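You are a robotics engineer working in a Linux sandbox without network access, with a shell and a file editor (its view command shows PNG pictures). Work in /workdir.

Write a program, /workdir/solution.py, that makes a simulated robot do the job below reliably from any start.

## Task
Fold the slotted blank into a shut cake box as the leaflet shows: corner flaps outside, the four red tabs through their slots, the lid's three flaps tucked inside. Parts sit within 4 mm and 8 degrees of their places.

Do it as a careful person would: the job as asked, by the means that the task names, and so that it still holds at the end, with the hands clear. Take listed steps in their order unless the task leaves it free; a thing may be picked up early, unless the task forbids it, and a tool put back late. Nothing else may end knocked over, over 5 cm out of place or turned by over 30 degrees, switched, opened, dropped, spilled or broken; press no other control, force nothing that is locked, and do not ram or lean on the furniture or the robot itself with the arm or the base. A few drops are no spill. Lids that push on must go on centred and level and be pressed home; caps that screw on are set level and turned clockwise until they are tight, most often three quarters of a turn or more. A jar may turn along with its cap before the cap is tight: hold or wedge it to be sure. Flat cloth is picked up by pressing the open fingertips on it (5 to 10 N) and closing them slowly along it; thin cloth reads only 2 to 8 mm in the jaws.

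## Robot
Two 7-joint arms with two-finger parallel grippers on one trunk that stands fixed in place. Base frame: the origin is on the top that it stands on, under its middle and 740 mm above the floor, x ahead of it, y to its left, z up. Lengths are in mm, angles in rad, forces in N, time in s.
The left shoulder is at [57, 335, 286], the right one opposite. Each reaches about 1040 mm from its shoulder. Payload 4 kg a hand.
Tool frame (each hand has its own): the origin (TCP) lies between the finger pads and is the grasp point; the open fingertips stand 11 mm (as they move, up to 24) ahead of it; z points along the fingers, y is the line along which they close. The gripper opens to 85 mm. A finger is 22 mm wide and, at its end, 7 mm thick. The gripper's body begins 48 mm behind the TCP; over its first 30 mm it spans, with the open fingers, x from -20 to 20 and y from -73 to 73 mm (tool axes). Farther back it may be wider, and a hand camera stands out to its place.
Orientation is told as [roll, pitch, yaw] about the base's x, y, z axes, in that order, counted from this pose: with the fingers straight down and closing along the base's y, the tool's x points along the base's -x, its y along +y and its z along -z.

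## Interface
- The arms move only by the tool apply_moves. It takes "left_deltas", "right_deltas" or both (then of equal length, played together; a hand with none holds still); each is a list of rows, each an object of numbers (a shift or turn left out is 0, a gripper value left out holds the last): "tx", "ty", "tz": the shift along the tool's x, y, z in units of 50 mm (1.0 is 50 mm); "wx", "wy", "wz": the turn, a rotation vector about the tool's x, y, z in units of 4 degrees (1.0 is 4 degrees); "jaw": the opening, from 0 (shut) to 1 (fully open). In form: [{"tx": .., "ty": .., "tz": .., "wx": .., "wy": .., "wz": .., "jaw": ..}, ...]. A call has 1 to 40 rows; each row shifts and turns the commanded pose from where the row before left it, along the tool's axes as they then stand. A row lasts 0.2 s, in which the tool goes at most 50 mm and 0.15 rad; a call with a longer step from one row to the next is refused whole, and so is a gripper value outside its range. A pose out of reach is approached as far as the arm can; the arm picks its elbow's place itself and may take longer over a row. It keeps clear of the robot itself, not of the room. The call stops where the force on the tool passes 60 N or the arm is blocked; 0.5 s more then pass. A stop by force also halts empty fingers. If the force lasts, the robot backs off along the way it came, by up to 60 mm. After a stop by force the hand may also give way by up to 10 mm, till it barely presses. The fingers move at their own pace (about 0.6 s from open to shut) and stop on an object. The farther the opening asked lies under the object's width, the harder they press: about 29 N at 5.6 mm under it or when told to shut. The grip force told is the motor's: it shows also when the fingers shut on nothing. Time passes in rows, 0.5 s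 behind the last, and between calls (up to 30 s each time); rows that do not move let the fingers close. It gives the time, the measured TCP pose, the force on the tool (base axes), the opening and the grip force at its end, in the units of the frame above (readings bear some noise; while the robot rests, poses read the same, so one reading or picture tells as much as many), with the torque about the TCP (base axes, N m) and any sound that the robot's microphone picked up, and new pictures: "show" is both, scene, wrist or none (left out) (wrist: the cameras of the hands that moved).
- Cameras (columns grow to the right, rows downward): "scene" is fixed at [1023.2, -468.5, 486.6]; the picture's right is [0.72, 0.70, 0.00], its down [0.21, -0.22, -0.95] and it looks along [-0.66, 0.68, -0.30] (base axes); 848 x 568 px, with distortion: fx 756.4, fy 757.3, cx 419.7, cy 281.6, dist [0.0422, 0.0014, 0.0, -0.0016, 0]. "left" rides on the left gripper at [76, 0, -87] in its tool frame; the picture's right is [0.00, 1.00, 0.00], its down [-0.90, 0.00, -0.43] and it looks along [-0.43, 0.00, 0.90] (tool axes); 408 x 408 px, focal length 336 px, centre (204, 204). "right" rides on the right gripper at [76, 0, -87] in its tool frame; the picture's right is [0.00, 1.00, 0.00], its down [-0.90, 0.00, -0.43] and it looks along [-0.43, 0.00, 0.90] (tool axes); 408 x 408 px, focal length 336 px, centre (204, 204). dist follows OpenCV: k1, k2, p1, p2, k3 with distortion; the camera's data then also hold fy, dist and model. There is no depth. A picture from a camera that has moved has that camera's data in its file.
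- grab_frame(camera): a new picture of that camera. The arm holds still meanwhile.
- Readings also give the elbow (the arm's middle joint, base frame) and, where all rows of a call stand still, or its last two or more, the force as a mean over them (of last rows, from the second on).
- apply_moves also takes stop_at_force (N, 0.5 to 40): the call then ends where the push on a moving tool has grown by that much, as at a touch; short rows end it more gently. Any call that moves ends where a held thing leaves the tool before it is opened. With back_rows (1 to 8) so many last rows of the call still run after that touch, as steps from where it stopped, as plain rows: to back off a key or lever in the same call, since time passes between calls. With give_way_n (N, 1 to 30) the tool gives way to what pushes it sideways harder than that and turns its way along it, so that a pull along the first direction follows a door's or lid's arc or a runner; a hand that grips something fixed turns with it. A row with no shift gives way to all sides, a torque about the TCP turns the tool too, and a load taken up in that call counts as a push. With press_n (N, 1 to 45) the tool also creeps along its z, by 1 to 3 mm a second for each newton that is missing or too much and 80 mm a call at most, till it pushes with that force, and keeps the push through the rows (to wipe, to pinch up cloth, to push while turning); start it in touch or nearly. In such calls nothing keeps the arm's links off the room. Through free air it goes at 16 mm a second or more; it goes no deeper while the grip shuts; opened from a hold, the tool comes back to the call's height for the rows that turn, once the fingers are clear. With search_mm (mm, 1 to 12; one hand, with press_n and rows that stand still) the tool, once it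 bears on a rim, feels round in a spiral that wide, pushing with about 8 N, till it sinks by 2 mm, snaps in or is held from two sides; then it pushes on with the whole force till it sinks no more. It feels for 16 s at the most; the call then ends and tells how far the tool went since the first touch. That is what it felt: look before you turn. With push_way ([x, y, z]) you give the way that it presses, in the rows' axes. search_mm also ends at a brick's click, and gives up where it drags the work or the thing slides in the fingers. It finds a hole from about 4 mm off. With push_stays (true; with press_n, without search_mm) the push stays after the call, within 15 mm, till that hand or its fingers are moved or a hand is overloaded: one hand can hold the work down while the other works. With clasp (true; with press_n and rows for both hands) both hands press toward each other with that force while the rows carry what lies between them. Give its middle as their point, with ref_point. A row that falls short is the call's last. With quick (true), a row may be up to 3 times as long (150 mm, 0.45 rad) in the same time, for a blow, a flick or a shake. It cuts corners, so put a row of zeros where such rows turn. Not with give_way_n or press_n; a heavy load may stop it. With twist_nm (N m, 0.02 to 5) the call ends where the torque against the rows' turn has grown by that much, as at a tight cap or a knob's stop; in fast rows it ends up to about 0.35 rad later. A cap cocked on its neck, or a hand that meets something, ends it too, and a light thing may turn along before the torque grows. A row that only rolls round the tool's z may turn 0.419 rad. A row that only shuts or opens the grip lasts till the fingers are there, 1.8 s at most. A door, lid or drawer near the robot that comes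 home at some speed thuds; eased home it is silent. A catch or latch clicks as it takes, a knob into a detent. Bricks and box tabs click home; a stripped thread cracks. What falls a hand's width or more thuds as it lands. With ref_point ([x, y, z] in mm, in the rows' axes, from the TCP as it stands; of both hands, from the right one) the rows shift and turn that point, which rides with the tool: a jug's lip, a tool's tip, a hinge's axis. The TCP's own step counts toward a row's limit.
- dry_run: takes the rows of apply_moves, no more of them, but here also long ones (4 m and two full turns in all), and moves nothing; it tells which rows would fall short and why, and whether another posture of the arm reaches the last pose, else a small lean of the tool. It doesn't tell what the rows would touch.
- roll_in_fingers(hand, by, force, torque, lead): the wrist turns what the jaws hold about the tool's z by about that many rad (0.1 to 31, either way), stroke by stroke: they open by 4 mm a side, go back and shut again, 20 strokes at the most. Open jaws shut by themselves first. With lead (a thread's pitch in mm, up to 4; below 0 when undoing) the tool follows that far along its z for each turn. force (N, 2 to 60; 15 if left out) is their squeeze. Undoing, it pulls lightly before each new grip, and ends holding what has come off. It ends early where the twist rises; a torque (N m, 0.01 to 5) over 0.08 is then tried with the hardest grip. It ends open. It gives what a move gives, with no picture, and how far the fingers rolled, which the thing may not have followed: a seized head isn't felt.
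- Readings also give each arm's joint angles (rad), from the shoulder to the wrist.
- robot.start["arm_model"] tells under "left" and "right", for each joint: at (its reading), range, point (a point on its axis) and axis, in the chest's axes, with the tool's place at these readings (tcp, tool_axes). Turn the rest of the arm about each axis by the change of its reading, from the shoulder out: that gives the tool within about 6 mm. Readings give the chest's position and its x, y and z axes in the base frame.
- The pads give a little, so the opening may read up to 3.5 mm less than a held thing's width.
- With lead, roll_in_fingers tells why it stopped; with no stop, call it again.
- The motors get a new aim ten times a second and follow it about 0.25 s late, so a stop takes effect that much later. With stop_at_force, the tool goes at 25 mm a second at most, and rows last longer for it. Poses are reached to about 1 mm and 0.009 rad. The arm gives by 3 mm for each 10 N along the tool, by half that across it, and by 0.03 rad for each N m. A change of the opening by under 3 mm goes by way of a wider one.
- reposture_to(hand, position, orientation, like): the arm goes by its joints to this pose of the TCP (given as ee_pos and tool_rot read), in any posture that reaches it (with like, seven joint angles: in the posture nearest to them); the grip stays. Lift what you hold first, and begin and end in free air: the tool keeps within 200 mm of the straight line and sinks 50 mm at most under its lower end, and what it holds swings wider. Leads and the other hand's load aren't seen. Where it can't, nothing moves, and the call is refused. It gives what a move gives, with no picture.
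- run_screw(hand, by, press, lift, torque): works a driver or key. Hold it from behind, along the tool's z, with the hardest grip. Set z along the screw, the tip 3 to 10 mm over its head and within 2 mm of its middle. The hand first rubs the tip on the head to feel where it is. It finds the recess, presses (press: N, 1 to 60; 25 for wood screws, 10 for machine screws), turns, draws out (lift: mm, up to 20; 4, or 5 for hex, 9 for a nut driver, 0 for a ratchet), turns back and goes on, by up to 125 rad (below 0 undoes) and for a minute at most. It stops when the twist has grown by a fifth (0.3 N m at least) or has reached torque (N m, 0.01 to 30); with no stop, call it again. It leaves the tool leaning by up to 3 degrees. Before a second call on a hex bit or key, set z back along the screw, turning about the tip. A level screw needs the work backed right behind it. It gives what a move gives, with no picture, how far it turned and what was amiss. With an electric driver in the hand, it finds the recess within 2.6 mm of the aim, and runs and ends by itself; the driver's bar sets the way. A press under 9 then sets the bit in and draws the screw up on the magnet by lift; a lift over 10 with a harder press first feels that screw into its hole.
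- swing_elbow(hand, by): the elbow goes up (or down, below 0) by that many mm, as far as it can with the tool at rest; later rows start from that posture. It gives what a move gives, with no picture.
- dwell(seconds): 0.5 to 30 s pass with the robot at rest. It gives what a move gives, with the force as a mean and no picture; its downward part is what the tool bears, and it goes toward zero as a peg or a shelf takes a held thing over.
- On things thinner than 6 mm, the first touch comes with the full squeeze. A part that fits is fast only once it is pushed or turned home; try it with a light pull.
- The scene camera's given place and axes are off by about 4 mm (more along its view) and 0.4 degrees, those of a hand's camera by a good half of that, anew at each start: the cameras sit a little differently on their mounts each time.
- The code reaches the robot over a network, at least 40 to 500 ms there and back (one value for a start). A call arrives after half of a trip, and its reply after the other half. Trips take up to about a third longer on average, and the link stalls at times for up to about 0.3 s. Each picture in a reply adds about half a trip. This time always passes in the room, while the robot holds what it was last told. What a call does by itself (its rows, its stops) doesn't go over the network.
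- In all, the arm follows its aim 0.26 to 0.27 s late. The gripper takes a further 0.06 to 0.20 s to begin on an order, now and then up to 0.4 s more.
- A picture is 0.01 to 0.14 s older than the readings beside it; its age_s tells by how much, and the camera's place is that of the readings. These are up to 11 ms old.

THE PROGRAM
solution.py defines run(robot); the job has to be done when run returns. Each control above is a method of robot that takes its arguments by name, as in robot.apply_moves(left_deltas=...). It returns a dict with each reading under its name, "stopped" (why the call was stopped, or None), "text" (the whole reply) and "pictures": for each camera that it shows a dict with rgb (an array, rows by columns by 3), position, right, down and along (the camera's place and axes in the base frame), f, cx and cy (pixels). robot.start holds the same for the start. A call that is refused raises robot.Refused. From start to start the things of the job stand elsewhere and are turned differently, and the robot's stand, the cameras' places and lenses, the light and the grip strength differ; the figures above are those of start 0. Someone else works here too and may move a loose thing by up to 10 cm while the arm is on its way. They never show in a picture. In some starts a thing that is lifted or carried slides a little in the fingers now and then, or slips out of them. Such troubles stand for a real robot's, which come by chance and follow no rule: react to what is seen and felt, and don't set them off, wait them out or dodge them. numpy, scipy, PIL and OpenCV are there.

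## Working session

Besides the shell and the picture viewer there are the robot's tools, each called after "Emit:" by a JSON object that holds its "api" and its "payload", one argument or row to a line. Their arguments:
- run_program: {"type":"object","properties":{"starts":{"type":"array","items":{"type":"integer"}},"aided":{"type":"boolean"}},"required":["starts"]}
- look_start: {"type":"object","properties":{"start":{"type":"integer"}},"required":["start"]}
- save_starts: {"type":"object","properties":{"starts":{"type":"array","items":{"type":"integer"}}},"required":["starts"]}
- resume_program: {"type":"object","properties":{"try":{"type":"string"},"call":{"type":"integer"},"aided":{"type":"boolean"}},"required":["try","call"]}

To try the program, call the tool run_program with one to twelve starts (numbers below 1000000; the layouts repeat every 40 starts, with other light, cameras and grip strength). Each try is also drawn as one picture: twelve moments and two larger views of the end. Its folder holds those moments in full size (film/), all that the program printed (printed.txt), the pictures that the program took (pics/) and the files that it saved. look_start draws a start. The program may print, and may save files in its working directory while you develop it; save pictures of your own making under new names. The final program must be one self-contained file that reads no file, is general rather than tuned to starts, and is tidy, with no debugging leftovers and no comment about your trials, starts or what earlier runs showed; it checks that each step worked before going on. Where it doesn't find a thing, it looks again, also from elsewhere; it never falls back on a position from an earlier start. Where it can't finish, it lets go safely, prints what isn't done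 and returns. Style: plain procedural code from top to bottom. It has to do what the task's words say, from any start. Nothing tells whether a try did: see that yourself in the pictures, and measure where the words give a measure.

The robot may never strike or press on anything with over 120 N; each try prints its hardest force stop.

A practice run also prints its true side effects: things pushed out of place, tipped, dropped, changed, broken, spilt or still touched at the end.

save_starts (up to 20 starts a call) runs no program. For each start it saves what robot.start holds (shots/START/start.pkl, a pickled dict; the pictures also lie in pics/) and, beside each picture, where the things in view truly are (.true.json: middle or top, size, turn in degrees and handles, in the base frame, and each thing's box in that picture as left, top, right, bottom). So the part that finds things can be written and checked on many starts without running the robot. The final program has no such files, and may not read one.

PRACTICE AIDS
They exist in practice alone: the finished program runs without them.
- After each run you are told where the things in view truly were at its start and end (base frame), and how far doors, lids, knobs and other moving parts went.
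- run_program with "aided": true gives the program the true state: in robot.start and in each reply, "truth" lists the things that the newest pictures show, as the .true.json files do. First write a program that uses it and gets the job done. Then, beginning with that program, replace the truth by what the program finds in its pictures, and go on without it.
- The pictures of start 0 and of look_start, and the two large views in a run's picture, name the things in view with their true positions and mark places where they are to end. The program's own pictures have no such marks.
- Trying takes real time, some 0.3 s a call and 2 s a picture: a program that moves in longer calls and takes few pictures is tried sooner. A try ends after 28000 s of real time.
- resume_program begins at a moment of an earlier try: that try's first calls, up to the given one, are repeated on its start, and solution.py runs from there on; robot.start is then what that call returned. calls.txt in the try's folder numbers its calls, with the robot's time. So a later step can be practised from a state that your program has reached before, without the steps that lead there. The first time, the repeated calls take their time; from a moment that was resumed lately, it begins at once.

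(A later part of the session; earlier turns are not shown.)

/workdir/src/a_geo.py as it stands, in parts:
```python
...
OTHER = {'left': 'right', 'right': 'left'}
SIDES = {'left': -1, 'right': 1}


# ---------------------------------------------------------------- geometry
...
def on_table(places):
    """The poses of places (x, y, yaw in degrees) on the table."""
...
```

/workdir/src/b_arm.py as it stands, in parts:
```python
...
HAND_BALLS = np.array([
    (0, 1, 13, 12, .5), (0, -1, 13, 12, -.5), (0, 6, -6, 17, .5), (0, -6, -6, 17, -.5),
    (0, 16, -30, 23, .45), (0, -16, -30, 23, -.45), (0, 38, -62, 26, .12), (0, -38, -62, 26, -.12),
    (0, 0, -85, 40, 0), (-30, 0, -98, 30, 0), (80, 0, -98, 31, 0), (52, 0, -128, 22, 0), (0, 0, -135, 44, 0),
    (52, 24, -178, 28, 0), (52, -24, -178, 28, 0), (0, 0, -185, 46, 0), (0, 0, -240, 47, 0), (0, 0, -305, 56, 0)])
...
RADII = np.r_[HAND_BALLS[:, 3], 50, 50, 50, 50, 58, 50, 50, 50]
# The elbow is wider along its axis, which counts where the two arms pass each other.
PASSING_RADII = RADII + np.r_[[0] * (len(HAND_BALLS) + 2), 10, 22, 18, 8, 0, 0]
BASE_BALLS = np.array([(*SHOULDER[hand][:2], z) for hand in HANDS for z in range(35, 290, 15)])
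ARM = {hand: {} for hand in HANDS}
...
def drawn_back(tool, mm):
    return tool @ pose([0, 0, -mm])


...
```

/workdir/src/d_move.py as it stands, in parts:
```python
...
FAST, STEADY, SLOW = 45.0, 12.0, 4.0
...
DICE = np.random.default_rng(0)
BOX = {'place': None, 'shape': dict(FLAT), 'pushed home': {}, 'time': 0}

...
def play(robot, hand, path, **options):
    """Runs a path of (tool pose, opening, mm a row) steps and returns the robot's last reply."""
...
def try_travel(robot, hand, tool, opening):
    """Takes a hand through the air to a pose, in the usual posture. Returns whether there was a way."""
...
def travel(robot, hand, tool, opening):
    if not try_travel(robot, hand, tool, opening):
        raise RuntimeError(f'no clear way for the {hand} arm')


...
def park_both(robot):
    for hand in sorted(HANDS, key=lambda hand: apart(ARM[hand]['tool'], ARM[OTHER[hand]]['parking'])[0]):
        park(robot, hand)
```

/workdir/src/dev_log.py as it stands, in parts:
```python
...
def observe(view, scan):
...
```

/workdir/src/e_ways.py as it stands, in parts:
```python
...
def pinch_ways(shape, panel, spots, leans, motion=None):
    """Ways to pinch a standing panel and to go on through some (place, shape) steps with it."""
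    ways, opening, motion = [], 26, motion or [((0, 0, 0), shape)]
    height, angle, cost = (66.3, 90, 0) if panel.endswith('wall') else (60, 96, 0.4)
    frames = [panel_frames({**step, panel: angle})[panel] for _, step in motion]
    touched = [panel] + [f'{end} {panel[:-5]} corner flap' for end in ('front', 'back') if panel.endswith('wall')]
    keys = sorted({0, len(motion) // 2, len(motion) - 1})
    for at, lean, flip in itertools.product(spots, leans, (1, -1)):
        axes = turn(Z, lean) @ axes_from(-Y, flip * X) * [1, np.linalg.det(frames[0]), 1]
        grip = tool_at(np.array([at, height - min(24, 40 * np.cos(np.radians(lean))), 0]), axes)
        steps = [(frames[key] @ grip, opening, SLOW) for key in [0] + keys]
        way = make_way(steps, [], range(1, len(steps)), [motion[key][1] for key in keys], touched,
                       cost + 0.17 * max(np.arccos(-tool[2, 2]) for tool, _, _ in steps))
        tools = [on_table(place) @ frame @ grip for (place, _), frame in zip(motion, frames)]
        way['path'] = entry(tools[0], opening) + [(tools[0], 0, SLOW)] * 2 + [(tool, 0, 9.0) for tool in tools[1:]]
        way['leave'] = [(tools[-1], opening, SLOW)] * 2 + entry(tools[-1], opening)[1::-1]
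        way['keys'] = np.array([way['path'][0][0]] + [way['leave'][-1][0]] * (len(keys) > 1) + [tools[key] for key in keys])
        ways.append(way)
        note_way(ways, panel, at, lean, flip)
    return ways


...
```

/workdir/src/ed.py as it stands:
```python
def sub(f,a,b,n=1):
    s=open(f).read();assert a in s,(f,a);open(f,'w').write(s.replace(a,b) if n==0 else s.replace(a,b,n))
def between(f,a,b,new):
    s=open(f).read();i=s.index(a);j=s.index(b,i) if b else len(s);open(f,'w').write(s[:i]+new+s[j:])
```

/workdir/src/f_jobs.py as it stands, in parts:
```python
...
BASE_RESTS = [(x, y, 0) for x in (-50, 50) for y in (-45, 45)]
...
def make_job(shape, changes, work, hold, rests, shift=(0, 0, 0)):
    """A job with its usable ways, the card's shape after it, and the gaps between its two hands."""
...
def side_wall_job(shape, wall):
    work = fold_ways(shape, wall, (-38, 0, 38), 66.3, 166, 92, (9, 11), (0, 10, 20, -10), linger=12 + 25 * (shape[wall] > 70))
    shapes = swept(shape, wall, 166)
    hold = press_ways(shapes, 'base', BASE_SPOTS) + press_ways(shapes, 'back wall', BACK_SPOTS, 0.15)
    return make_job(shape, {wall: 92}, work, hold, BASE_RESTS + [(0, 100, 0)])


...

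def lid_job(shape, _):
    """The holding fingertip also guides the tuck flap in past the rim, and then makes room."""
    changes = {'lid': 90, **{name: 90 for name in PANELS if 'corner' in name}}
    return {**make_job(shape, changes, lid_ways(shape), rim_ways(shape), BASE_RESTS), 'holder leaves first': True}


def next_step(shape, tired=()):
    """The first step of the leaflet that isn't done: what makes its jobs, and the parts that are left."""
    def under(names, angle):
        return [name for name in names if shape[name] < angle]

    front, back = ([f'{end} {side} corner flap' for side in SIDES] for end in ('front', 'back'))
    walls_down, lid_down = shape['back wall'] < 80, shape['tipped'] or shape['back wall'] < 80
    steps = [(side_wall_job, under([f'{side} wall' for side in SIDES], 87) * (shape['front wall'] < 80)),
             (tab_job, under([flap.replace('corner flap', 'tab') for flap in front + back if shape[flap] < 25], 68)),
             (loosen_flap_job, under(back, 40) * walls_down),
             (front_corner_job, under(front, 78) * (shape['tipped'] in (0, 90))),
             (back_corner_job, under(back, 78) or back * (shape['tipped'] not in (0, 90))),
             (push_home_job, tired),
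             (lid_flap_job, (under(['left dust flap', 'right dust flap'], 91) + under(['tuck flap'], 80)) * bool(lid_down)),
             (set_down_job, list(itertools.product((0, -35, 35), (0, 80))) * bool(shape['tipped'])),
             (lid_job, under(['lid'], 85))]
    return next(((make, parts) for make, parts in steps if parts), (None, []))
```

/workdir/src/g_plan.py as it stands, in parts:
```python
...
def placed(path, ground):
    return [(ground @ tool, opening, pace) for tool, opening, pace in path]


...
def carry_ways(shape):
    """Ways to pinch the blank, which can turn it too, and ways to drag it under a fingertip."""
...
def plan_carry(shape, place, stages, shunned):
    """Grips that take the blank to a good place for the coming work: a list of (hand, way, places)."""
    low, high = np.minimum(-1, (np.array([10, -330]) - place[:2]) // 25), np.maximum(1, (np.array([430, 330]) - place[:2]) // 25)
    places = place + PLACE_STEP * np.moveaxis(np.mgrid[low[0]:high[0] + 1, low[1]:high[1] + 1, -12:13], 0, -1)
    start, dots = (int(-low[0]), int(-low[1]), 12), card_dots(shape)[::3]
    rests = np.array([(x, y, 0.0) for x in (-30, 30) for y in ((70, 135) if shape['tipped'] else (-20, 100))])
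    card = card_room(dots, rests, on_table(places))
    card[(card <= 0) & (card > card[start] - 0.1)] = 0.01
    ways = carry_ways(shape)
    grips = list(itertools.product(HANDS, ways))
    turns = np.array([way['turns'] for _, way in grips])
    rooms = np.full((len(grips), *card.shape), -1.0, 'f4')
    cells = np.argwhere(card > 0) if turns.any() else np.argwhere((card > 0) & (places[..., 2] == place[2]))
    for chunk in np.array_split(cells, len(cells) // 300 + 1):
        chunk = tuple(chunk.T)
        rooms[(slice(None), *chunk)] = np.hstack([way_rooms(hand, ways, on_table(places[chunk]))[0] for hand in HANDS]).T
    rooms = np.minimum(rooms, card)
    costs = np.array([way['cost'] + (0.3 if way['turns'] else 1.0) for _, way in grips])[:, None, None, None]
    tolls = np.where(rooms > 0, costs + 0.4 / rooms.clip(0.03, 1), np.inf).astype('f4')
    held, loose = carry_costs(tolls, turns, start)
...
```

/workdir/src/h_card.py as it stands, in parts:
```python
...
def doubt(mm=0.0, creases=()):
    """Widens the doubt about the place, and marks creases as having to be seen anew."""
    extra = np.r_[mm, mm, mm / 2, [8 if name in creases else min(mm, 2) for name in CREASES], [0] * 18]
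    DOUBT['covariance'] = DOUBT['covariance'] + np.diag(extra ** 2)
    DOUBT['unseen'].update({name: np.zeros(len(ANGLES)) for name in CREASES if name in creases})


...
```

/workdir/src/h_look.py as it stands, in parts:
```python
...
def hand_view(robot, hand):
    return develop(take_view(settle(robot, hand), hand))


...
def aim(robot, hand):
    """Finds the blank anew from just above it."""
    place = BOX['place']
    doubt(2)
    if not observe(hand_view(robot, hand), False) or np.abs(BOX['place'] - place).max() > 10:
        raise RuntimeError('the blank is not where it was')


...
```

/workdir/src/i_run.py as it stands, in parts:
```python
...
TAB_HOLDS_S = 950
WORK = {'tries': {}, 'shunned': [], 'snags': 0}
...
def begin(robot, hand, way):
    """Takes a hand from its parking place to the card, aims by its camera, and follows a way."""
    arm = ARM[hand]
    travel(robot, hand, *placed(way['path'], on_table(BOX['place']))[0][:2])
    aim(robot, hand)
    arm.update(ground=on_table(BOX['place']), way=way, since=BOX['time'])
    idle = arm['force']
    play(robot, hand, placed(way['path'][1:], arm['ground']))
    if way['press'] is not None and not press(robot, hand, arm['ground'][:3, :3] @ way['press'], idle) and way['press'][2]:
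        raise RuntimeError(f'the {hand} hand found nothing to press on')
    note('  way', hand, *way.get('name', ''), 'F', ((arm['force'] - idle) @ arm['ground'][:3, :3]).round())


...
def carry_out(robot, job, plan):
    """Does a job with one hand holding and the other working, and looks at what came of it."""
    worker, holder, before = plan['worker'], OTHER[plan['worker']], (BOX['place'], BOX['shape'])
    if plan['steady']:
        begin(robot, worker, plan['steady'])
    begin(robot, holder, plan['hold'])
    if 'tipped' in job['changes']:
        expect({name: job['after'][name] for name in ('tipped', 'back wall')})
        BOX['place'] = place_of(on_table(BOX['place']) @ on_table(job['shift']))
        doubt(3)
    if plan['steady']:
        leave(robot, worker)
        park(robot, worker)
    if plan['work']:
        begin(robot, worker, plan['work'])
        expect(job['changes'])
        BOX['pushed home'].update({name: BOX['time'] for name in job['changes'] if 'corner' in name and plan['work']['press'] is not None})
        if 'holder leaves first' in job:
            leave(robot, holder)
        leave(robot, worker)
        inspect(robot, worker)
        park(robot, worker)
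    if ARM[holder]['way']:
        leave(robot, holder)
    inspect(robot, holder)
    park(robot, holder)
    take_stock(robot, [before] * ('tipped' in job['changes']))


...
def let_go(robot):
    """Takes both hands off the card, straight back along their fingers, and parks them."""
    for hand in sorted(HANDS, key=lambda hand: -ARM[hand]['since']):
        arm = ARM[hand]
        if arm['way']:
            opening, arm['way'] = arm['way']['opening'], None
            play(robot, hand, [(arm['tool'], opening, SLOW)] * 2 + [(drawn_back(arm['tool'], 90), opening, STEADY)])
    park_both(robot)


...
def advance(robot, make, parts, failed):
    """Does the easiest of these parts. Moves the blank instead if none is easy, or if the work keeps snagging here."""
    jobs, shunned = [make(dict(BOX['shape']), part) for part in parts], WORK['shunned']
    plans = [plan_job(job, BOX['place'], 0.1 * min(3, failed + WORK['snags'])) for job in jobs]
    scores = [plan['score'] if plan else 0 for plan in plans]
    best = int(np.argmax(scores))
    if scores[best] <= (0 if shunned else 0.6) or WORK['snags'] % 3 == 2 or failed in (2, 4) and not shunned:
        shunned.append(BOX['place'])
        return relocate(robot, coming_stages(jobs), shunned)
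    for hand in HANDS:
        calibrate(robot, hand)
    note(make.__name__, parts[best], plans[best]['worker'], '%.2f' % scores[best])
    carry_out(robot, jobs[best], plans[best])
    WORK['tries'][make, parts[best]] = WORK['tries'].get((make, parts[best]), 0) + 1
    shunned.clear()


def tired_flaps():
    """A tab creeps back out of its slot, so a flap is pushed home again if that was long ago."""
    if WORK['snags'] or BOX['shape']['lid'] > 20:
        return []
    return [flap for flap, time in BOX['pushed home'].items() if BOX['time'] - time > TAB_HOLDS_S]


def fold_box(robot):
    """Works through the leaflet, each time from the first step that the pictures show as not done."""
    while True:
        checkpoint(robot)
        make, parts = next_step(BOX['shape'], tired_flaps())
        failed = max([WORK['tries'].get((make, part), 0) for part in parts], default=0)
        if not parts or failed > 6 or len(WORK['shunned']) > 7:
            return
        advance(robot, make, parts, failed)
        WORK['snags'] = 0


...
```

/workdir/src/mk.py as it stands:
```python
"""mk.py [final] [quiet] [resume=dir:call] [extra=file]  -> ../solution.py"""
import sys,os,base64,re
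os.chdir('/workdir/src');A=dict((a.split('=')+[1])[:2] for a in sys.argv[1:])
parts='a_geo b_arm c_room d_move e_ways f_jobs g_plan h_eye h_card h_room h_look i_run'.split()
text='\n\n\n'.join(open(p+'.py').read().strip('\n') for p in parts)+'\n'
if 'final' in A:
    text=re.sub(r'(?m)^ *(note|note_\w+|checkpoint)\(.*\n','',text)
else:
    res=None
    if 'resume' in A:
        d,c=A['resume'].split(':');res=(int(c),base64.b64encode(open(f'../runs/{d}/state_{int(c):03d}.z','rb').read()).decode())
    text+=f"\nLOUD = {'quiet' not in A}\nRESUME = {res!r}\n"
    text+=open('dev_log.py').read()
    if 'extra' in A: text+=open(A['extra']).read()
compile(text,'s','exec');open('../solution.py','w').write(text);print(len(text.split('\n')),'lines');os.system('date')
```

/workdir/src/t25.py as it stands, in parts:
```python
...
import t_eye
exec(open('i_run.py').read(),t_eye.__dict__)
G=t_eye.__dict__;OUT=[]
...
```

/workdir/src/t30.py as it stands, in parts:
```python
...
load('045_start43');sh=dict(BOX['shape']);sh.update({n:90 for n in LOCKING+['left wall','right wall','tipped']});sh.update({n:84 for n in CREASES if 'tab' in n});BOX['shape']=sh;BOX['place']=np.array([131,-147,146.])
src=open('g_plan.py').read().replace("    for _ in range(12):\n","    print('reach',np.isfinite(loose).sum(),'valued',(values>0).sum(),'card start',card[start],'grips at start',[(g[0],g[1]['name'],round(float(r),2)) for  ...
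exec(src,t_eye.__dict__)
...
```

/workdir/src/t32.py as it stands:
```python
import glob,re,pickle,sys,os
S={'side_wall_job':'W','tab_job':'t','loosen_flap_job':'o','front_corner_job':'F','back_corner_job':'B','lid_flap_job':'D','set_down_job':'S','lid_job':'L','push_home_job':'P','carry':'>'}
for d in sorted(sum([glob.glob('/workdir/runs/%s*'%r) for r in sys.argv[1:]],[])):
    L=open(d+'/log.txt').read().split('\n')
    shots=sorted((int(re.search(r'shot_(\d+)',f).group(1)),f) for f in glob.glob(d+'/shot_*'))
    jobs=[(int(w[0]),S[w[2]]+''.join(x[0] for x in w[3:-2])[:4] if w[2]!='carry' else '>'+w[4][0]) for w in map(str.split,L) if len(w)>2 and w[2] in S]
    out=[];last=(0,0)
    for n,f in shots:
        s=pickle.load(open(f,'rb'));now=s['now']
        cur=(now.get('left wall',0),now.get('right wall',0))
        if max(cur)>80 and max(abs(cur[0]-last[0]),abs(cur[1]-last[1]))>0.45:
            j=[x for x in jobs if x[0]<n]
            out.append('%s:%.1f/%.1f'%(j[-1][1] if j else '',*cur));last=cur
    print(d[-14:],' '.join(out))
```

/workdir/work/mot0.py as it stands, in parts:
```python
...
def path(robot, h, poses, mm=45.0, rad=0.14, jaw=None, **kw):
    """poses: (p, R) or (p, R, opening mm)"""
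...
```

```bash
cd /workdir/src; cat t27.py t16.py t28.py; for d in 046_start54 046_start83 046_start55 046_start49 046_start44 046_start57; do python t27.py $d 2>&1 | cut -c1-200; done; grep -c REFUSED ../runs/04[56]*/log.txt
```

```text
from t_eye import *
import re
def show(hand,j,other):
    j=np.array([j],float);o=np.array([other],float)
    t,e=arm_at(hand,j);b=arm_balls(hand,t,e,30)[0];to,eo=arm_at(OTHER[hand],o);bo=arm_balls(OTHER[hand],to,eo,30)[0]
    g=np.minimum(gap_to_stand(b),gap_to_bounds(b))-RADII;i=g.argmin();d=np.linalg.norm(b[:,None]-bo,axis=-1)-PASSING_RADII[:,None]-PASSING_RADII;k=np.unravel_index(d.argmin(),d.shape)
    print('  ',hand,'tcp',t[0,:3,3].round(),'z',t[0,:3,2].round(1),'elbow',e[0].round(),'stand',i,b[i].round(),'%.0f'%g[i],'other',k[0],k[1],'%.0f'%d[k],b[k[0]].round(),bo[k[1]].round())
if __name__=='__main__':
  for d in sys.argv[1:]:
    last=None
    for l in open(f'../runs/{d}/log.txt'):
        if 'REFUSED' in l:
            a,b,o=[np.array(x.split(),float) for x in re.findall(r'\[(.*?)\]',l)];h=l.split()[3]
            if last is not None and np.abs(b-last).max()<.15: continue
            last=b;print(l.split()[0]);show(h,a,o);show(h,b,o)
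from t_eye import *
def load(d,c=None):
    f=sorted(glob.glob(f'../runs/{d}/state_*.z'))[0] if c is None else f'../runs/{d}/state_{c:03d}.z'
    for name,value in pickle.loads(zlib.decompress(open(f,'rb').read())).items():
        globals().setdefault(name,{}).update(value)
    ROOM['bare']=KEEP['bare'];table=KEEP['room'][2];old=table.shape[1]==151;size=(106,151,80) if old else tuple(GRID_SIZE)
    maps=[np.unpackbits(b)[:np.prod(size)].reshape(size).astype(bool) for b in KEEP['room'][:2]]
    if old: maps=[np.pad(m,((0,0),(5,5),(0,10)),'edge') for m in maps];table=np.pad(table,((0,0),(5,5)),'edge')
    BOX.setdefault('pushed home',{});set_room(*maps,table);set_parking()
from t_eye import *
def show(tag):
    for hand in HANDS:
        j=ARM[hand]['joints'][None];o=ARM[OTHER[hand]]['joints'][None]
        t,e=arm_at(hand,j);b=arm_balls(hand,t,e,30)[0];to,eo=arm_at(OTHER[hand],o);bo=arm_balls(OTHER[hand],to,eo,30)[0]
        g=gap_to_stand(b)-RADII;i=g.argmin();d=np.linalg.norm(b[:,None]-bo,axis=-1)-PASSING_RADII[:,None]-PASSING_RADII;k=np.unravel_index(d.argmin(),d.shape)
        print(tag,hand,j[0].round(2),'tcp',t[0,:3,3].round(),'elbow',e[0].round(),'stand',i,b[i].round(),'%.0f'%g[i],'other',k[0],k[1],'%.0f'%d[k])
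if __name__=='__main__':
  for a in sys.argv[2:]:
    for f in sorted(glob.glob(f'../runs/{sys.argv[1]}/shot_{a}_*.pkl')): shot(f);show(f[-14:])
503
   right tcp [-186. -157.  443.] z [-0.3  0.5 -0.8] elbow [ 192. -427.  673.] stand 25 [ 121. -375.  464.] 79 other 7 17 101 [-131. -165.  493.] [  43. -184.  439.]
   right tcp [-206. -112.  121.] z [ 0.3  0.1 -1. ] elbow [-108. -240.  661.] stand 17 [-284. -145.  414.] 30 other 25 17 16 [ -17. -289.  458.] [  43. -184.  439.]
761
   right tcp [-245. -183.  395.] z [-0.5  0.2 -0.8] elbow [ 170. -423.  681.] stand 25 [ 111. -373.  468.] 83 other 25 17 121 [ 111. -373.  468.] [ 180. -159.  432.]
   right tcp [-192. -247.  736.] z [-0.8  0.7  0.1] elbow [ 218. -634.  530.] stand 25 [ 133. -470.  398.] 47 other 25 13 172 [ 133. -470.  398.] [ 148. -234.  318.]
865
   right tcp [ 325. -260.  319.] z [-0.4 -0.  -0.9] elbow [ 154. -313.  695.] stand 25 [ 103. -322.  474.] 89 other 25 14 143 [ 103. -322.  474.] [  30. -169.  333.]
   right tcp [  19. -122.  641.] z [-0.2  0.9 -0.2] elbow [-133. -573.  570.] stand 25 [ -29. -442.  416.] 33 other 0 19 94 [  20. -114.  623.] [ 24.  11. 530.]
../runs/045_start42/log.txt:0
../runs/045_start43/log.txt:24
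../runs/045_start47/log.txt:6
../runs/045_start48/log.txt:0
../runs/045_start53/log.txt:0
../runs/045_start76/log.txt:0
../runs/046_start44/log.txt:0
../runs/046_start49/log.txt:0
../runs/046_start54/log.txt:10
../runs/046_start55/log.txt:0
../runs/046_start57/log.txt:0
../runs/046_start83/log.txt:0
```

```bash
cd /workdir/src; cat ed.py; cat t25.py; cat > /tmp/e1.py <<'E'
import sys; sys.path.insert(0,'/workdir/src')
from ed import *
sub('b_arm.py',"""# The elbow is wider along its axis, which counts where the two arms pass each other.
PASSING_RADII = RADII + np.r_[[0] * (len(HAND_BALLS) + 2), 10, 22, 18, 8, 0, 0]""","""# The elbow and the upper arm need more room where the two arms pass each other.
PASSING_RADII = RADII + np.r_[[0] * (len(HAND_BALLS) + 2), 10, 22, 18, 18, 24, 26]""")
sub('d_move.py',"'pushed home': {}, 'time': 0}","'pushed home': {}, 'leaning': set(), 'time': 0}")
sub('e_ways.py',"""        way['keys'] = np.array([way['path'][0][0]] + [way['leave'][-1][0]] * (len(keys) > 1) + [tools[key] for key in keys])
        ways.append(way)""","""        way['keys'] = np.array([way['path'][0][0]] + [way['leave'][-1][0]] * (len(keys) > 1) + [tools[key] for key in keys])
        ways.append({**way, 'pinches': panel})""")
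sub('f_jobs.py',"66.3, 166, 92, (9, 11)","66.3, 165, 92, (9, 11)")
sub('f_jobs.py','''def lid_job(shape, _):''','''def upright_job(shape, wall):
    """A side wall that leans in a little would catch its dust flap. A pinch sets it upright."""
    return make_job(shape, {wall: 90}, [], pinch_ways(shape, wall, (-20, 0, 15), (-36, -18, 0, 18, 36)), BASE_RESTS)


def lid_job(shape, _):''')
sub('f_jobs.py',"def next_step(shape, tired=()):","def next_step(shape, tired=(), leaning=()):")
sub('f_jobs.py',"""             (lid_job, under""","""             (upright_job, leaning if shape['lid'] < 20 else []),
             (lid_job, under""")
sub('g_plan.py',"""    ways = carry_ways(shape)
    grips""","""    ways = carry_ways(shape)
    if not ways:
        raise RuntimeError('the blank offers no hold to move it by')
    grips""")
sub('h_look.py',"""    place = BOX['place']
    doubt(2)
    if not observe(hand_view(robot, hand), False) or np.abs(BOX['place'] - place).max() > 10:
        raise RuntimeError('the blank is not where it was')""","""    place, view = BOX['place'], hand_view(robot, hand)
    doubt(2)
    if not observe(view, False) or np.abs(BOX['place'] - place).max() > 10:
        observe(view, True)
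        raise RuntimeError('the blank is not as it was')""")
sub('i_run.py',"""    arm = ARM[hand]
    travel(robot, hand, *placed(way['path'], on_table(BOX['place']))[0][:2])
    aim(robot, hand)
    arm.update(ground=on_table(BOX['place']), way=way, since=BOX['time'])
    idle = arm['force']
    play(robot, hand, placed(way['path'][1:], arm['ground']))
""","""    arm = ARM[hand]
    arm['since'] = BOX['time']
    travel(robot, hand, *placed(way['path'], on_table(BOX['place']))[0][:2])
    aim(robot, hand)
    arm.update(ground=on_table(BOX['place']), way=way)
    idle = arm['force']
    play(robot, hand, placed(way['path'][1:], arm['ground']))
    BOX['leaning'].discard(way.get('pinches'))
""")
sub('i_run.py',"""        if 'holder leaves first' in job:""","""        BOX['leaning'] |= job['changes'].keys() & SIDE_WALLS
        if 'holder leaves first' in job:""")
sub('i_run.py',"""(drawn_back(arm['tool'], 90), opening, STEADY)])
    park_both(robot)""","""(drawn_back(arm['tool'], 90), opening, STEADY)])
        try_travel(robot, hand, arm['parking'], arm['opening'])
    park_both(robot)""")
sub('i_run.py','''"""Takes both hands off the card, straight back along their fingers, and parks them."""''','''"""Takes both hands off the card, straight back along their fingers, and parks them, the later one first."""''')
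sub('i_run.py',"next_step(BOX['shape'], tired_flaps())","next_step(BOX['shape'], tired_flaps(), sorted(BOX['leaning']))")
sub('i_run.py',"""    if scores[best] <= (0 if shunned else 0.6) or WORK['snags'] % 3 == 2 or failed in (2, 4) and not shunned:
""","""    stuck = WORK['snags'] % 3 == 2 or failed in (2, 4) and not shunned
    if scores[best] <= 0 or (stuck or scores[best] <= 0.6 and not shunned) and carry_ways(BOX['shape']):
""")
sub('a_geo.py',"SIDES = {'left': -1, 'right': 1}\n","SIDES = {'left': -1, 'right': 1}\nSIDE_WALLS = ('left wall', 'right wall')\n")
sub('f_jobs.py',"under([f'{side} wall' for side in SIDES], 87)","under(SIDE_WALLS, 86)")
E
python /tmp/e1.py; sed -i "s/BOX.setdefault('pushed home',{});/BOX.setdefault('pushed home',{});BOX.setdefault('leaning',set());/" t16.py; sed -i "s/'push_home_job':'P'/'push_home_job':'P','upright_job':'U'/" sm t32.py; python mk.py
```

```text
def sub(f,a,b,n=1):
    s=open(f).read();assert a in s,(f,a);open(f,'w').write(s.replace(a,b) if n==0 else s.replace(a,b,n))
def between(f,a,b,new):
    s=open(f).read();i=s.index(a);j=s.index(b,i) if b else len(s);open(f,'w').write(s[:i]+new+s[j:])
from t16 import *
import t_eye
exec(open('i_run.py').read(),t_eye.__dict__)
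G=t_eye.__dict__;OUT=[]
G['note']=lambda *a,**k:0;G['checkpoint']=lambda r:0;G['calibrate']=lambda *a:0
S={'side_wall_job':'W','tab_job':'t','loosen_flap_job':'o','front_corner_job':'F','back_corner_job':'B','lid_flap_job':'D','set_down_job':'S','lid_job':'L','push_home_job':'P'}
def carry_out(robot,job,plan):
    if 'tipped' in job['changes']: BOX['place']=place_of(on_table(BOX['place'])@on_table(job['shift']))
    BOX['shape']={**BOX['shape'],**job['changes']};OUT.append('%s%.1f'%(S[CUR[0].__name__],plan['score']))
def relocate(robot,stages,shunned):
    t=time.time()
    for hand,way,track in plan_carry(BOX['shape'],BOX['place'],stages,shunned):
        BOX['place']=track[-1];OUT.append('>' if way['turns'] else '~')
    OUT.append('(%.0f,%.0f,%.0f|%.0fs)'%(*BOX['place'][:2],wrap(BOX['place'][2]),time.time()-t))
G.update(carry_out=carry_out,relocate=relocate);CUR=[0];adv=G['advance']
def advance(r,make,*a): CUR[0]=make;return adv(r,make,*a)
G['advance']=advance
def room(n):
    BOX.update(place=None,shape=dict(FLAT));s,views=start(n);ROOM['screens']=thinned(GRID[np.abs(gap_to_stand(GRID))<6],2*CELL)
    T=find_table([develop(v) for v in views]);local=moved(np.linalg.inv(T).astype('f4'),GRID);table=(np.abs(local[:,:,0,:2])<TABLE_HALF-10).all(-1)
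    filled=(GRID[...,0]<-60)&(GRID[...,2]<280)&(gap_to_stand(GRID)>110)|(GRID[...,0]<-130)&(GRID[...,2]<280);th=things(n%40)
    for t in th.values():
        if 'leaflet' in t['name']:
            L=(GRID-[t['centre'][0],t['centre'][1],0])@turn(Z,t['yaw']);filled|=(np.abs(L[...,0])<228)&(np.abs(L[...,1])<115)&(L[...,2]<np.clip((L[...,1]+125)*1.8,10,280))
        if 'shirt' in t['name']: filled|=(np.hypot(GRID[...,0]-t['centre'][0],GRID[...,1]-t['centre'][1])<135)&(GRID[...,2]<150)
    b=th['sturdy cake box'];BOX['place']=np.array([*b['centre'][:2],b['yaw']],float)
    filled&=table[...,None];filled[filled]=cKDTree(moved(on_table(BOX['place']),card_dots(FLAT))).query(GRID[filled],distance_upper_bound=30)[0]>14
    set_room(in_walls(local),filled,table);set_parking();return place_of(np.linalg.inv(T))
if __name__=='__main__':
  for n in sys.argv[1:]:
    t=time.time();o=(load(n),BOX['place'])[1] if '_' in n else room(int(n));OUT.clear();G['WORK'].update(tries={},shunned=[],snags=0)
    try: G['fold_box'](None)
    except RuntimeError as e: OUT.append('FAIL '+str(e))
    print(n,o.round(),'L' if ARM['left']['leans back'] else '','carries',sum(x in'>~' for x in OUT),' '.join(OUT),'%.0fs'%(time.time()-t),flush=True)
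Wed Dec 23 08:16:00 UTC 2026
2277 lines
```

```bash
cd /workdir/src; cat > /tmp/e2.py <<'E'
import sys; sys.path.insert(0,'/workdir/src')
from ed import *
between('i_run.py','def tired_flaps():','def fold_box','''def precautions():
    """The flaps to push home again, as a tab creeps back out of its slot with time, and the walls to set upright.
    They are left out after a snag, and once the lid is in the way."""
    if WORK['snags'] or BOX['shape']['lid'] > 20:
        return [], []
    return [flap for flap, time in BOX['pushed home'].items() if BOX['time'] - time > TAB_HOLDS_S], sorted(BOX['leaning'])


''')
sub('i_run.py',"next_step(BOX['shape'], tired_flaps(), sorted(BOX['leaning']))","next_step(BOX['shape'], *precautions())")
sub('f_jobs.py',"(upright_job, leaning if shape['lid'] < 20 else []),","(upright_job, leaning),")
sub('t25.py',"'push_home_job':'P'}","'push_home_job':'P','upright_job':'U'}")
sub('t25.py',"    BOX['shape']={**BOX['shape'],**job['changes']};","    BOX['leaning'].discard(plan['hold'].get('pinches'));BOX['leaning']|=(job['changes'].keys()&SIDE_WALLS if plan['work'] else set())\n    BOX['shape']={**BOX['shape'],**job['changes']};")
sub('t25.py',"        BOX['place']=track[-1];","        BOX['leaning'].discard(way.get('pinches'));BOX['place']=track[-1];")
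E
python /tmp/e2.py; python mk.py; (timeout 560 python t25.py 046_start54 046_start57 046_start44 > /tmp/a.txt 2>&1 &) ; timeout 560 python t25.py 046_start83 045_start47 045_start76 > /tmp/b.txt 2>&1; sleep 5; cat /tmp/a.txt /tmp/b.txt
```

```text
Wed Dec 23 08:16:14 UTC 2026
2278 lines
046_start54 [ 53. 130. 175.]  carries 13 ~ ~ (53,-170,175|2s) W1.1 W0.7 t1.1 > (78,-195,-95|5s) t1.1 t1.1 > (53,-170,-95|4s) t1.3 o1.3 o1.3 > > (53,-195,100|5s) F1.1 > (128,-120,175|4s) F1.1 B1.0 B1.0 D0.7 > > (53,-145,115|3s) D1.2 > > (78,-295,40|3s) D1.1 > > (28,-145,-110|3s) S1.0 L1.5 64s
046_start57 [211.  85. 121.]  carries 3 W1.0 W0.9 t1.1 t1.0 t1.0 > (261,210,-29|15s) t1.5 o1.5 o1.4 F1.4 F1.4 > (86,135,-104|12s) B1.1 B1.4 D1.3 D1.2 D1.1 > (186,85,-29|5s) S1.3 L1.4 62s
046_start44 [ 318. -417.   62.] L carries 4 W0.9 W0.9 t1.0 t0.9 t0.9 t0.9 o1.0 > (218,-192,-178|7s) o1.3 F1.2 > (268,-242,167|8s) F1.1 > (218,-267,-163|9s) B1.0 B0.8 D1.0 D1.0 D1.0 S0.8 > (243,-242,-178|2s) U1.4 L1.4 56s
046_start83 [ 231. -321.  221.] L carries 17 ~ (131,-171,-139|2s) W1.1 > > (106,-146,-34|5s) W1.0 t1.1 > (206,-221,41|5s) t1.2 > (131,-146,101|4s) t1.2 > (56,-171,71|4s) t1.2 o1.2 > (31,-196,101|3s) o1.2 > > (156,-146,-154|4s) F1.1 > > (81,-171,86|7s) F1.1 B1.1 > (331,-196,86|8s) B1.3 > (331,-271,56|12s) D1.1 D1.0 > > (81,-271,56|7s) D1.1 > (181,-146,101|6s) S0.9 > (203,-187,-169|3s) L1.3 119s
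045_start47 [ 214. -290.   49.] L carries 12 W1.1 > > (214,-140,-161|8s) W1.1 t1.3 > ~ (39,-165,-86|6s) t1.1 t1.0 t0.7 o1.2 o1.1 ~ > (239,-215,-161|4s) F1.2 > (89,-190,79|8s) F1.0 B1.0 > (314,-265,49|6s) B1.1 D1.0 > > (64,-90,-101|6s) D1.2 D1.1 > > (289,-240,49|6s) S0.7 L1.1 82s
045_start76 [ 189. -235.  176.] L carries 7 W1.1 > (289,-285,-124|6s) W1.1 t1.3 t1.2 t1.0 > (289,-260,-154|5s) t1.2 o1.2 > (239,-235,-169|5s) o1.2 F1.1 > (289,-210,176|7s) F1.2 B0.8 > (14,-185,-64|5s) B1.2 D1.3 D1.2 D0.9 > (139,-85,-154|4s) S1.2 > (225,-157,-169|2s) U1.4 L1.5 62s
```

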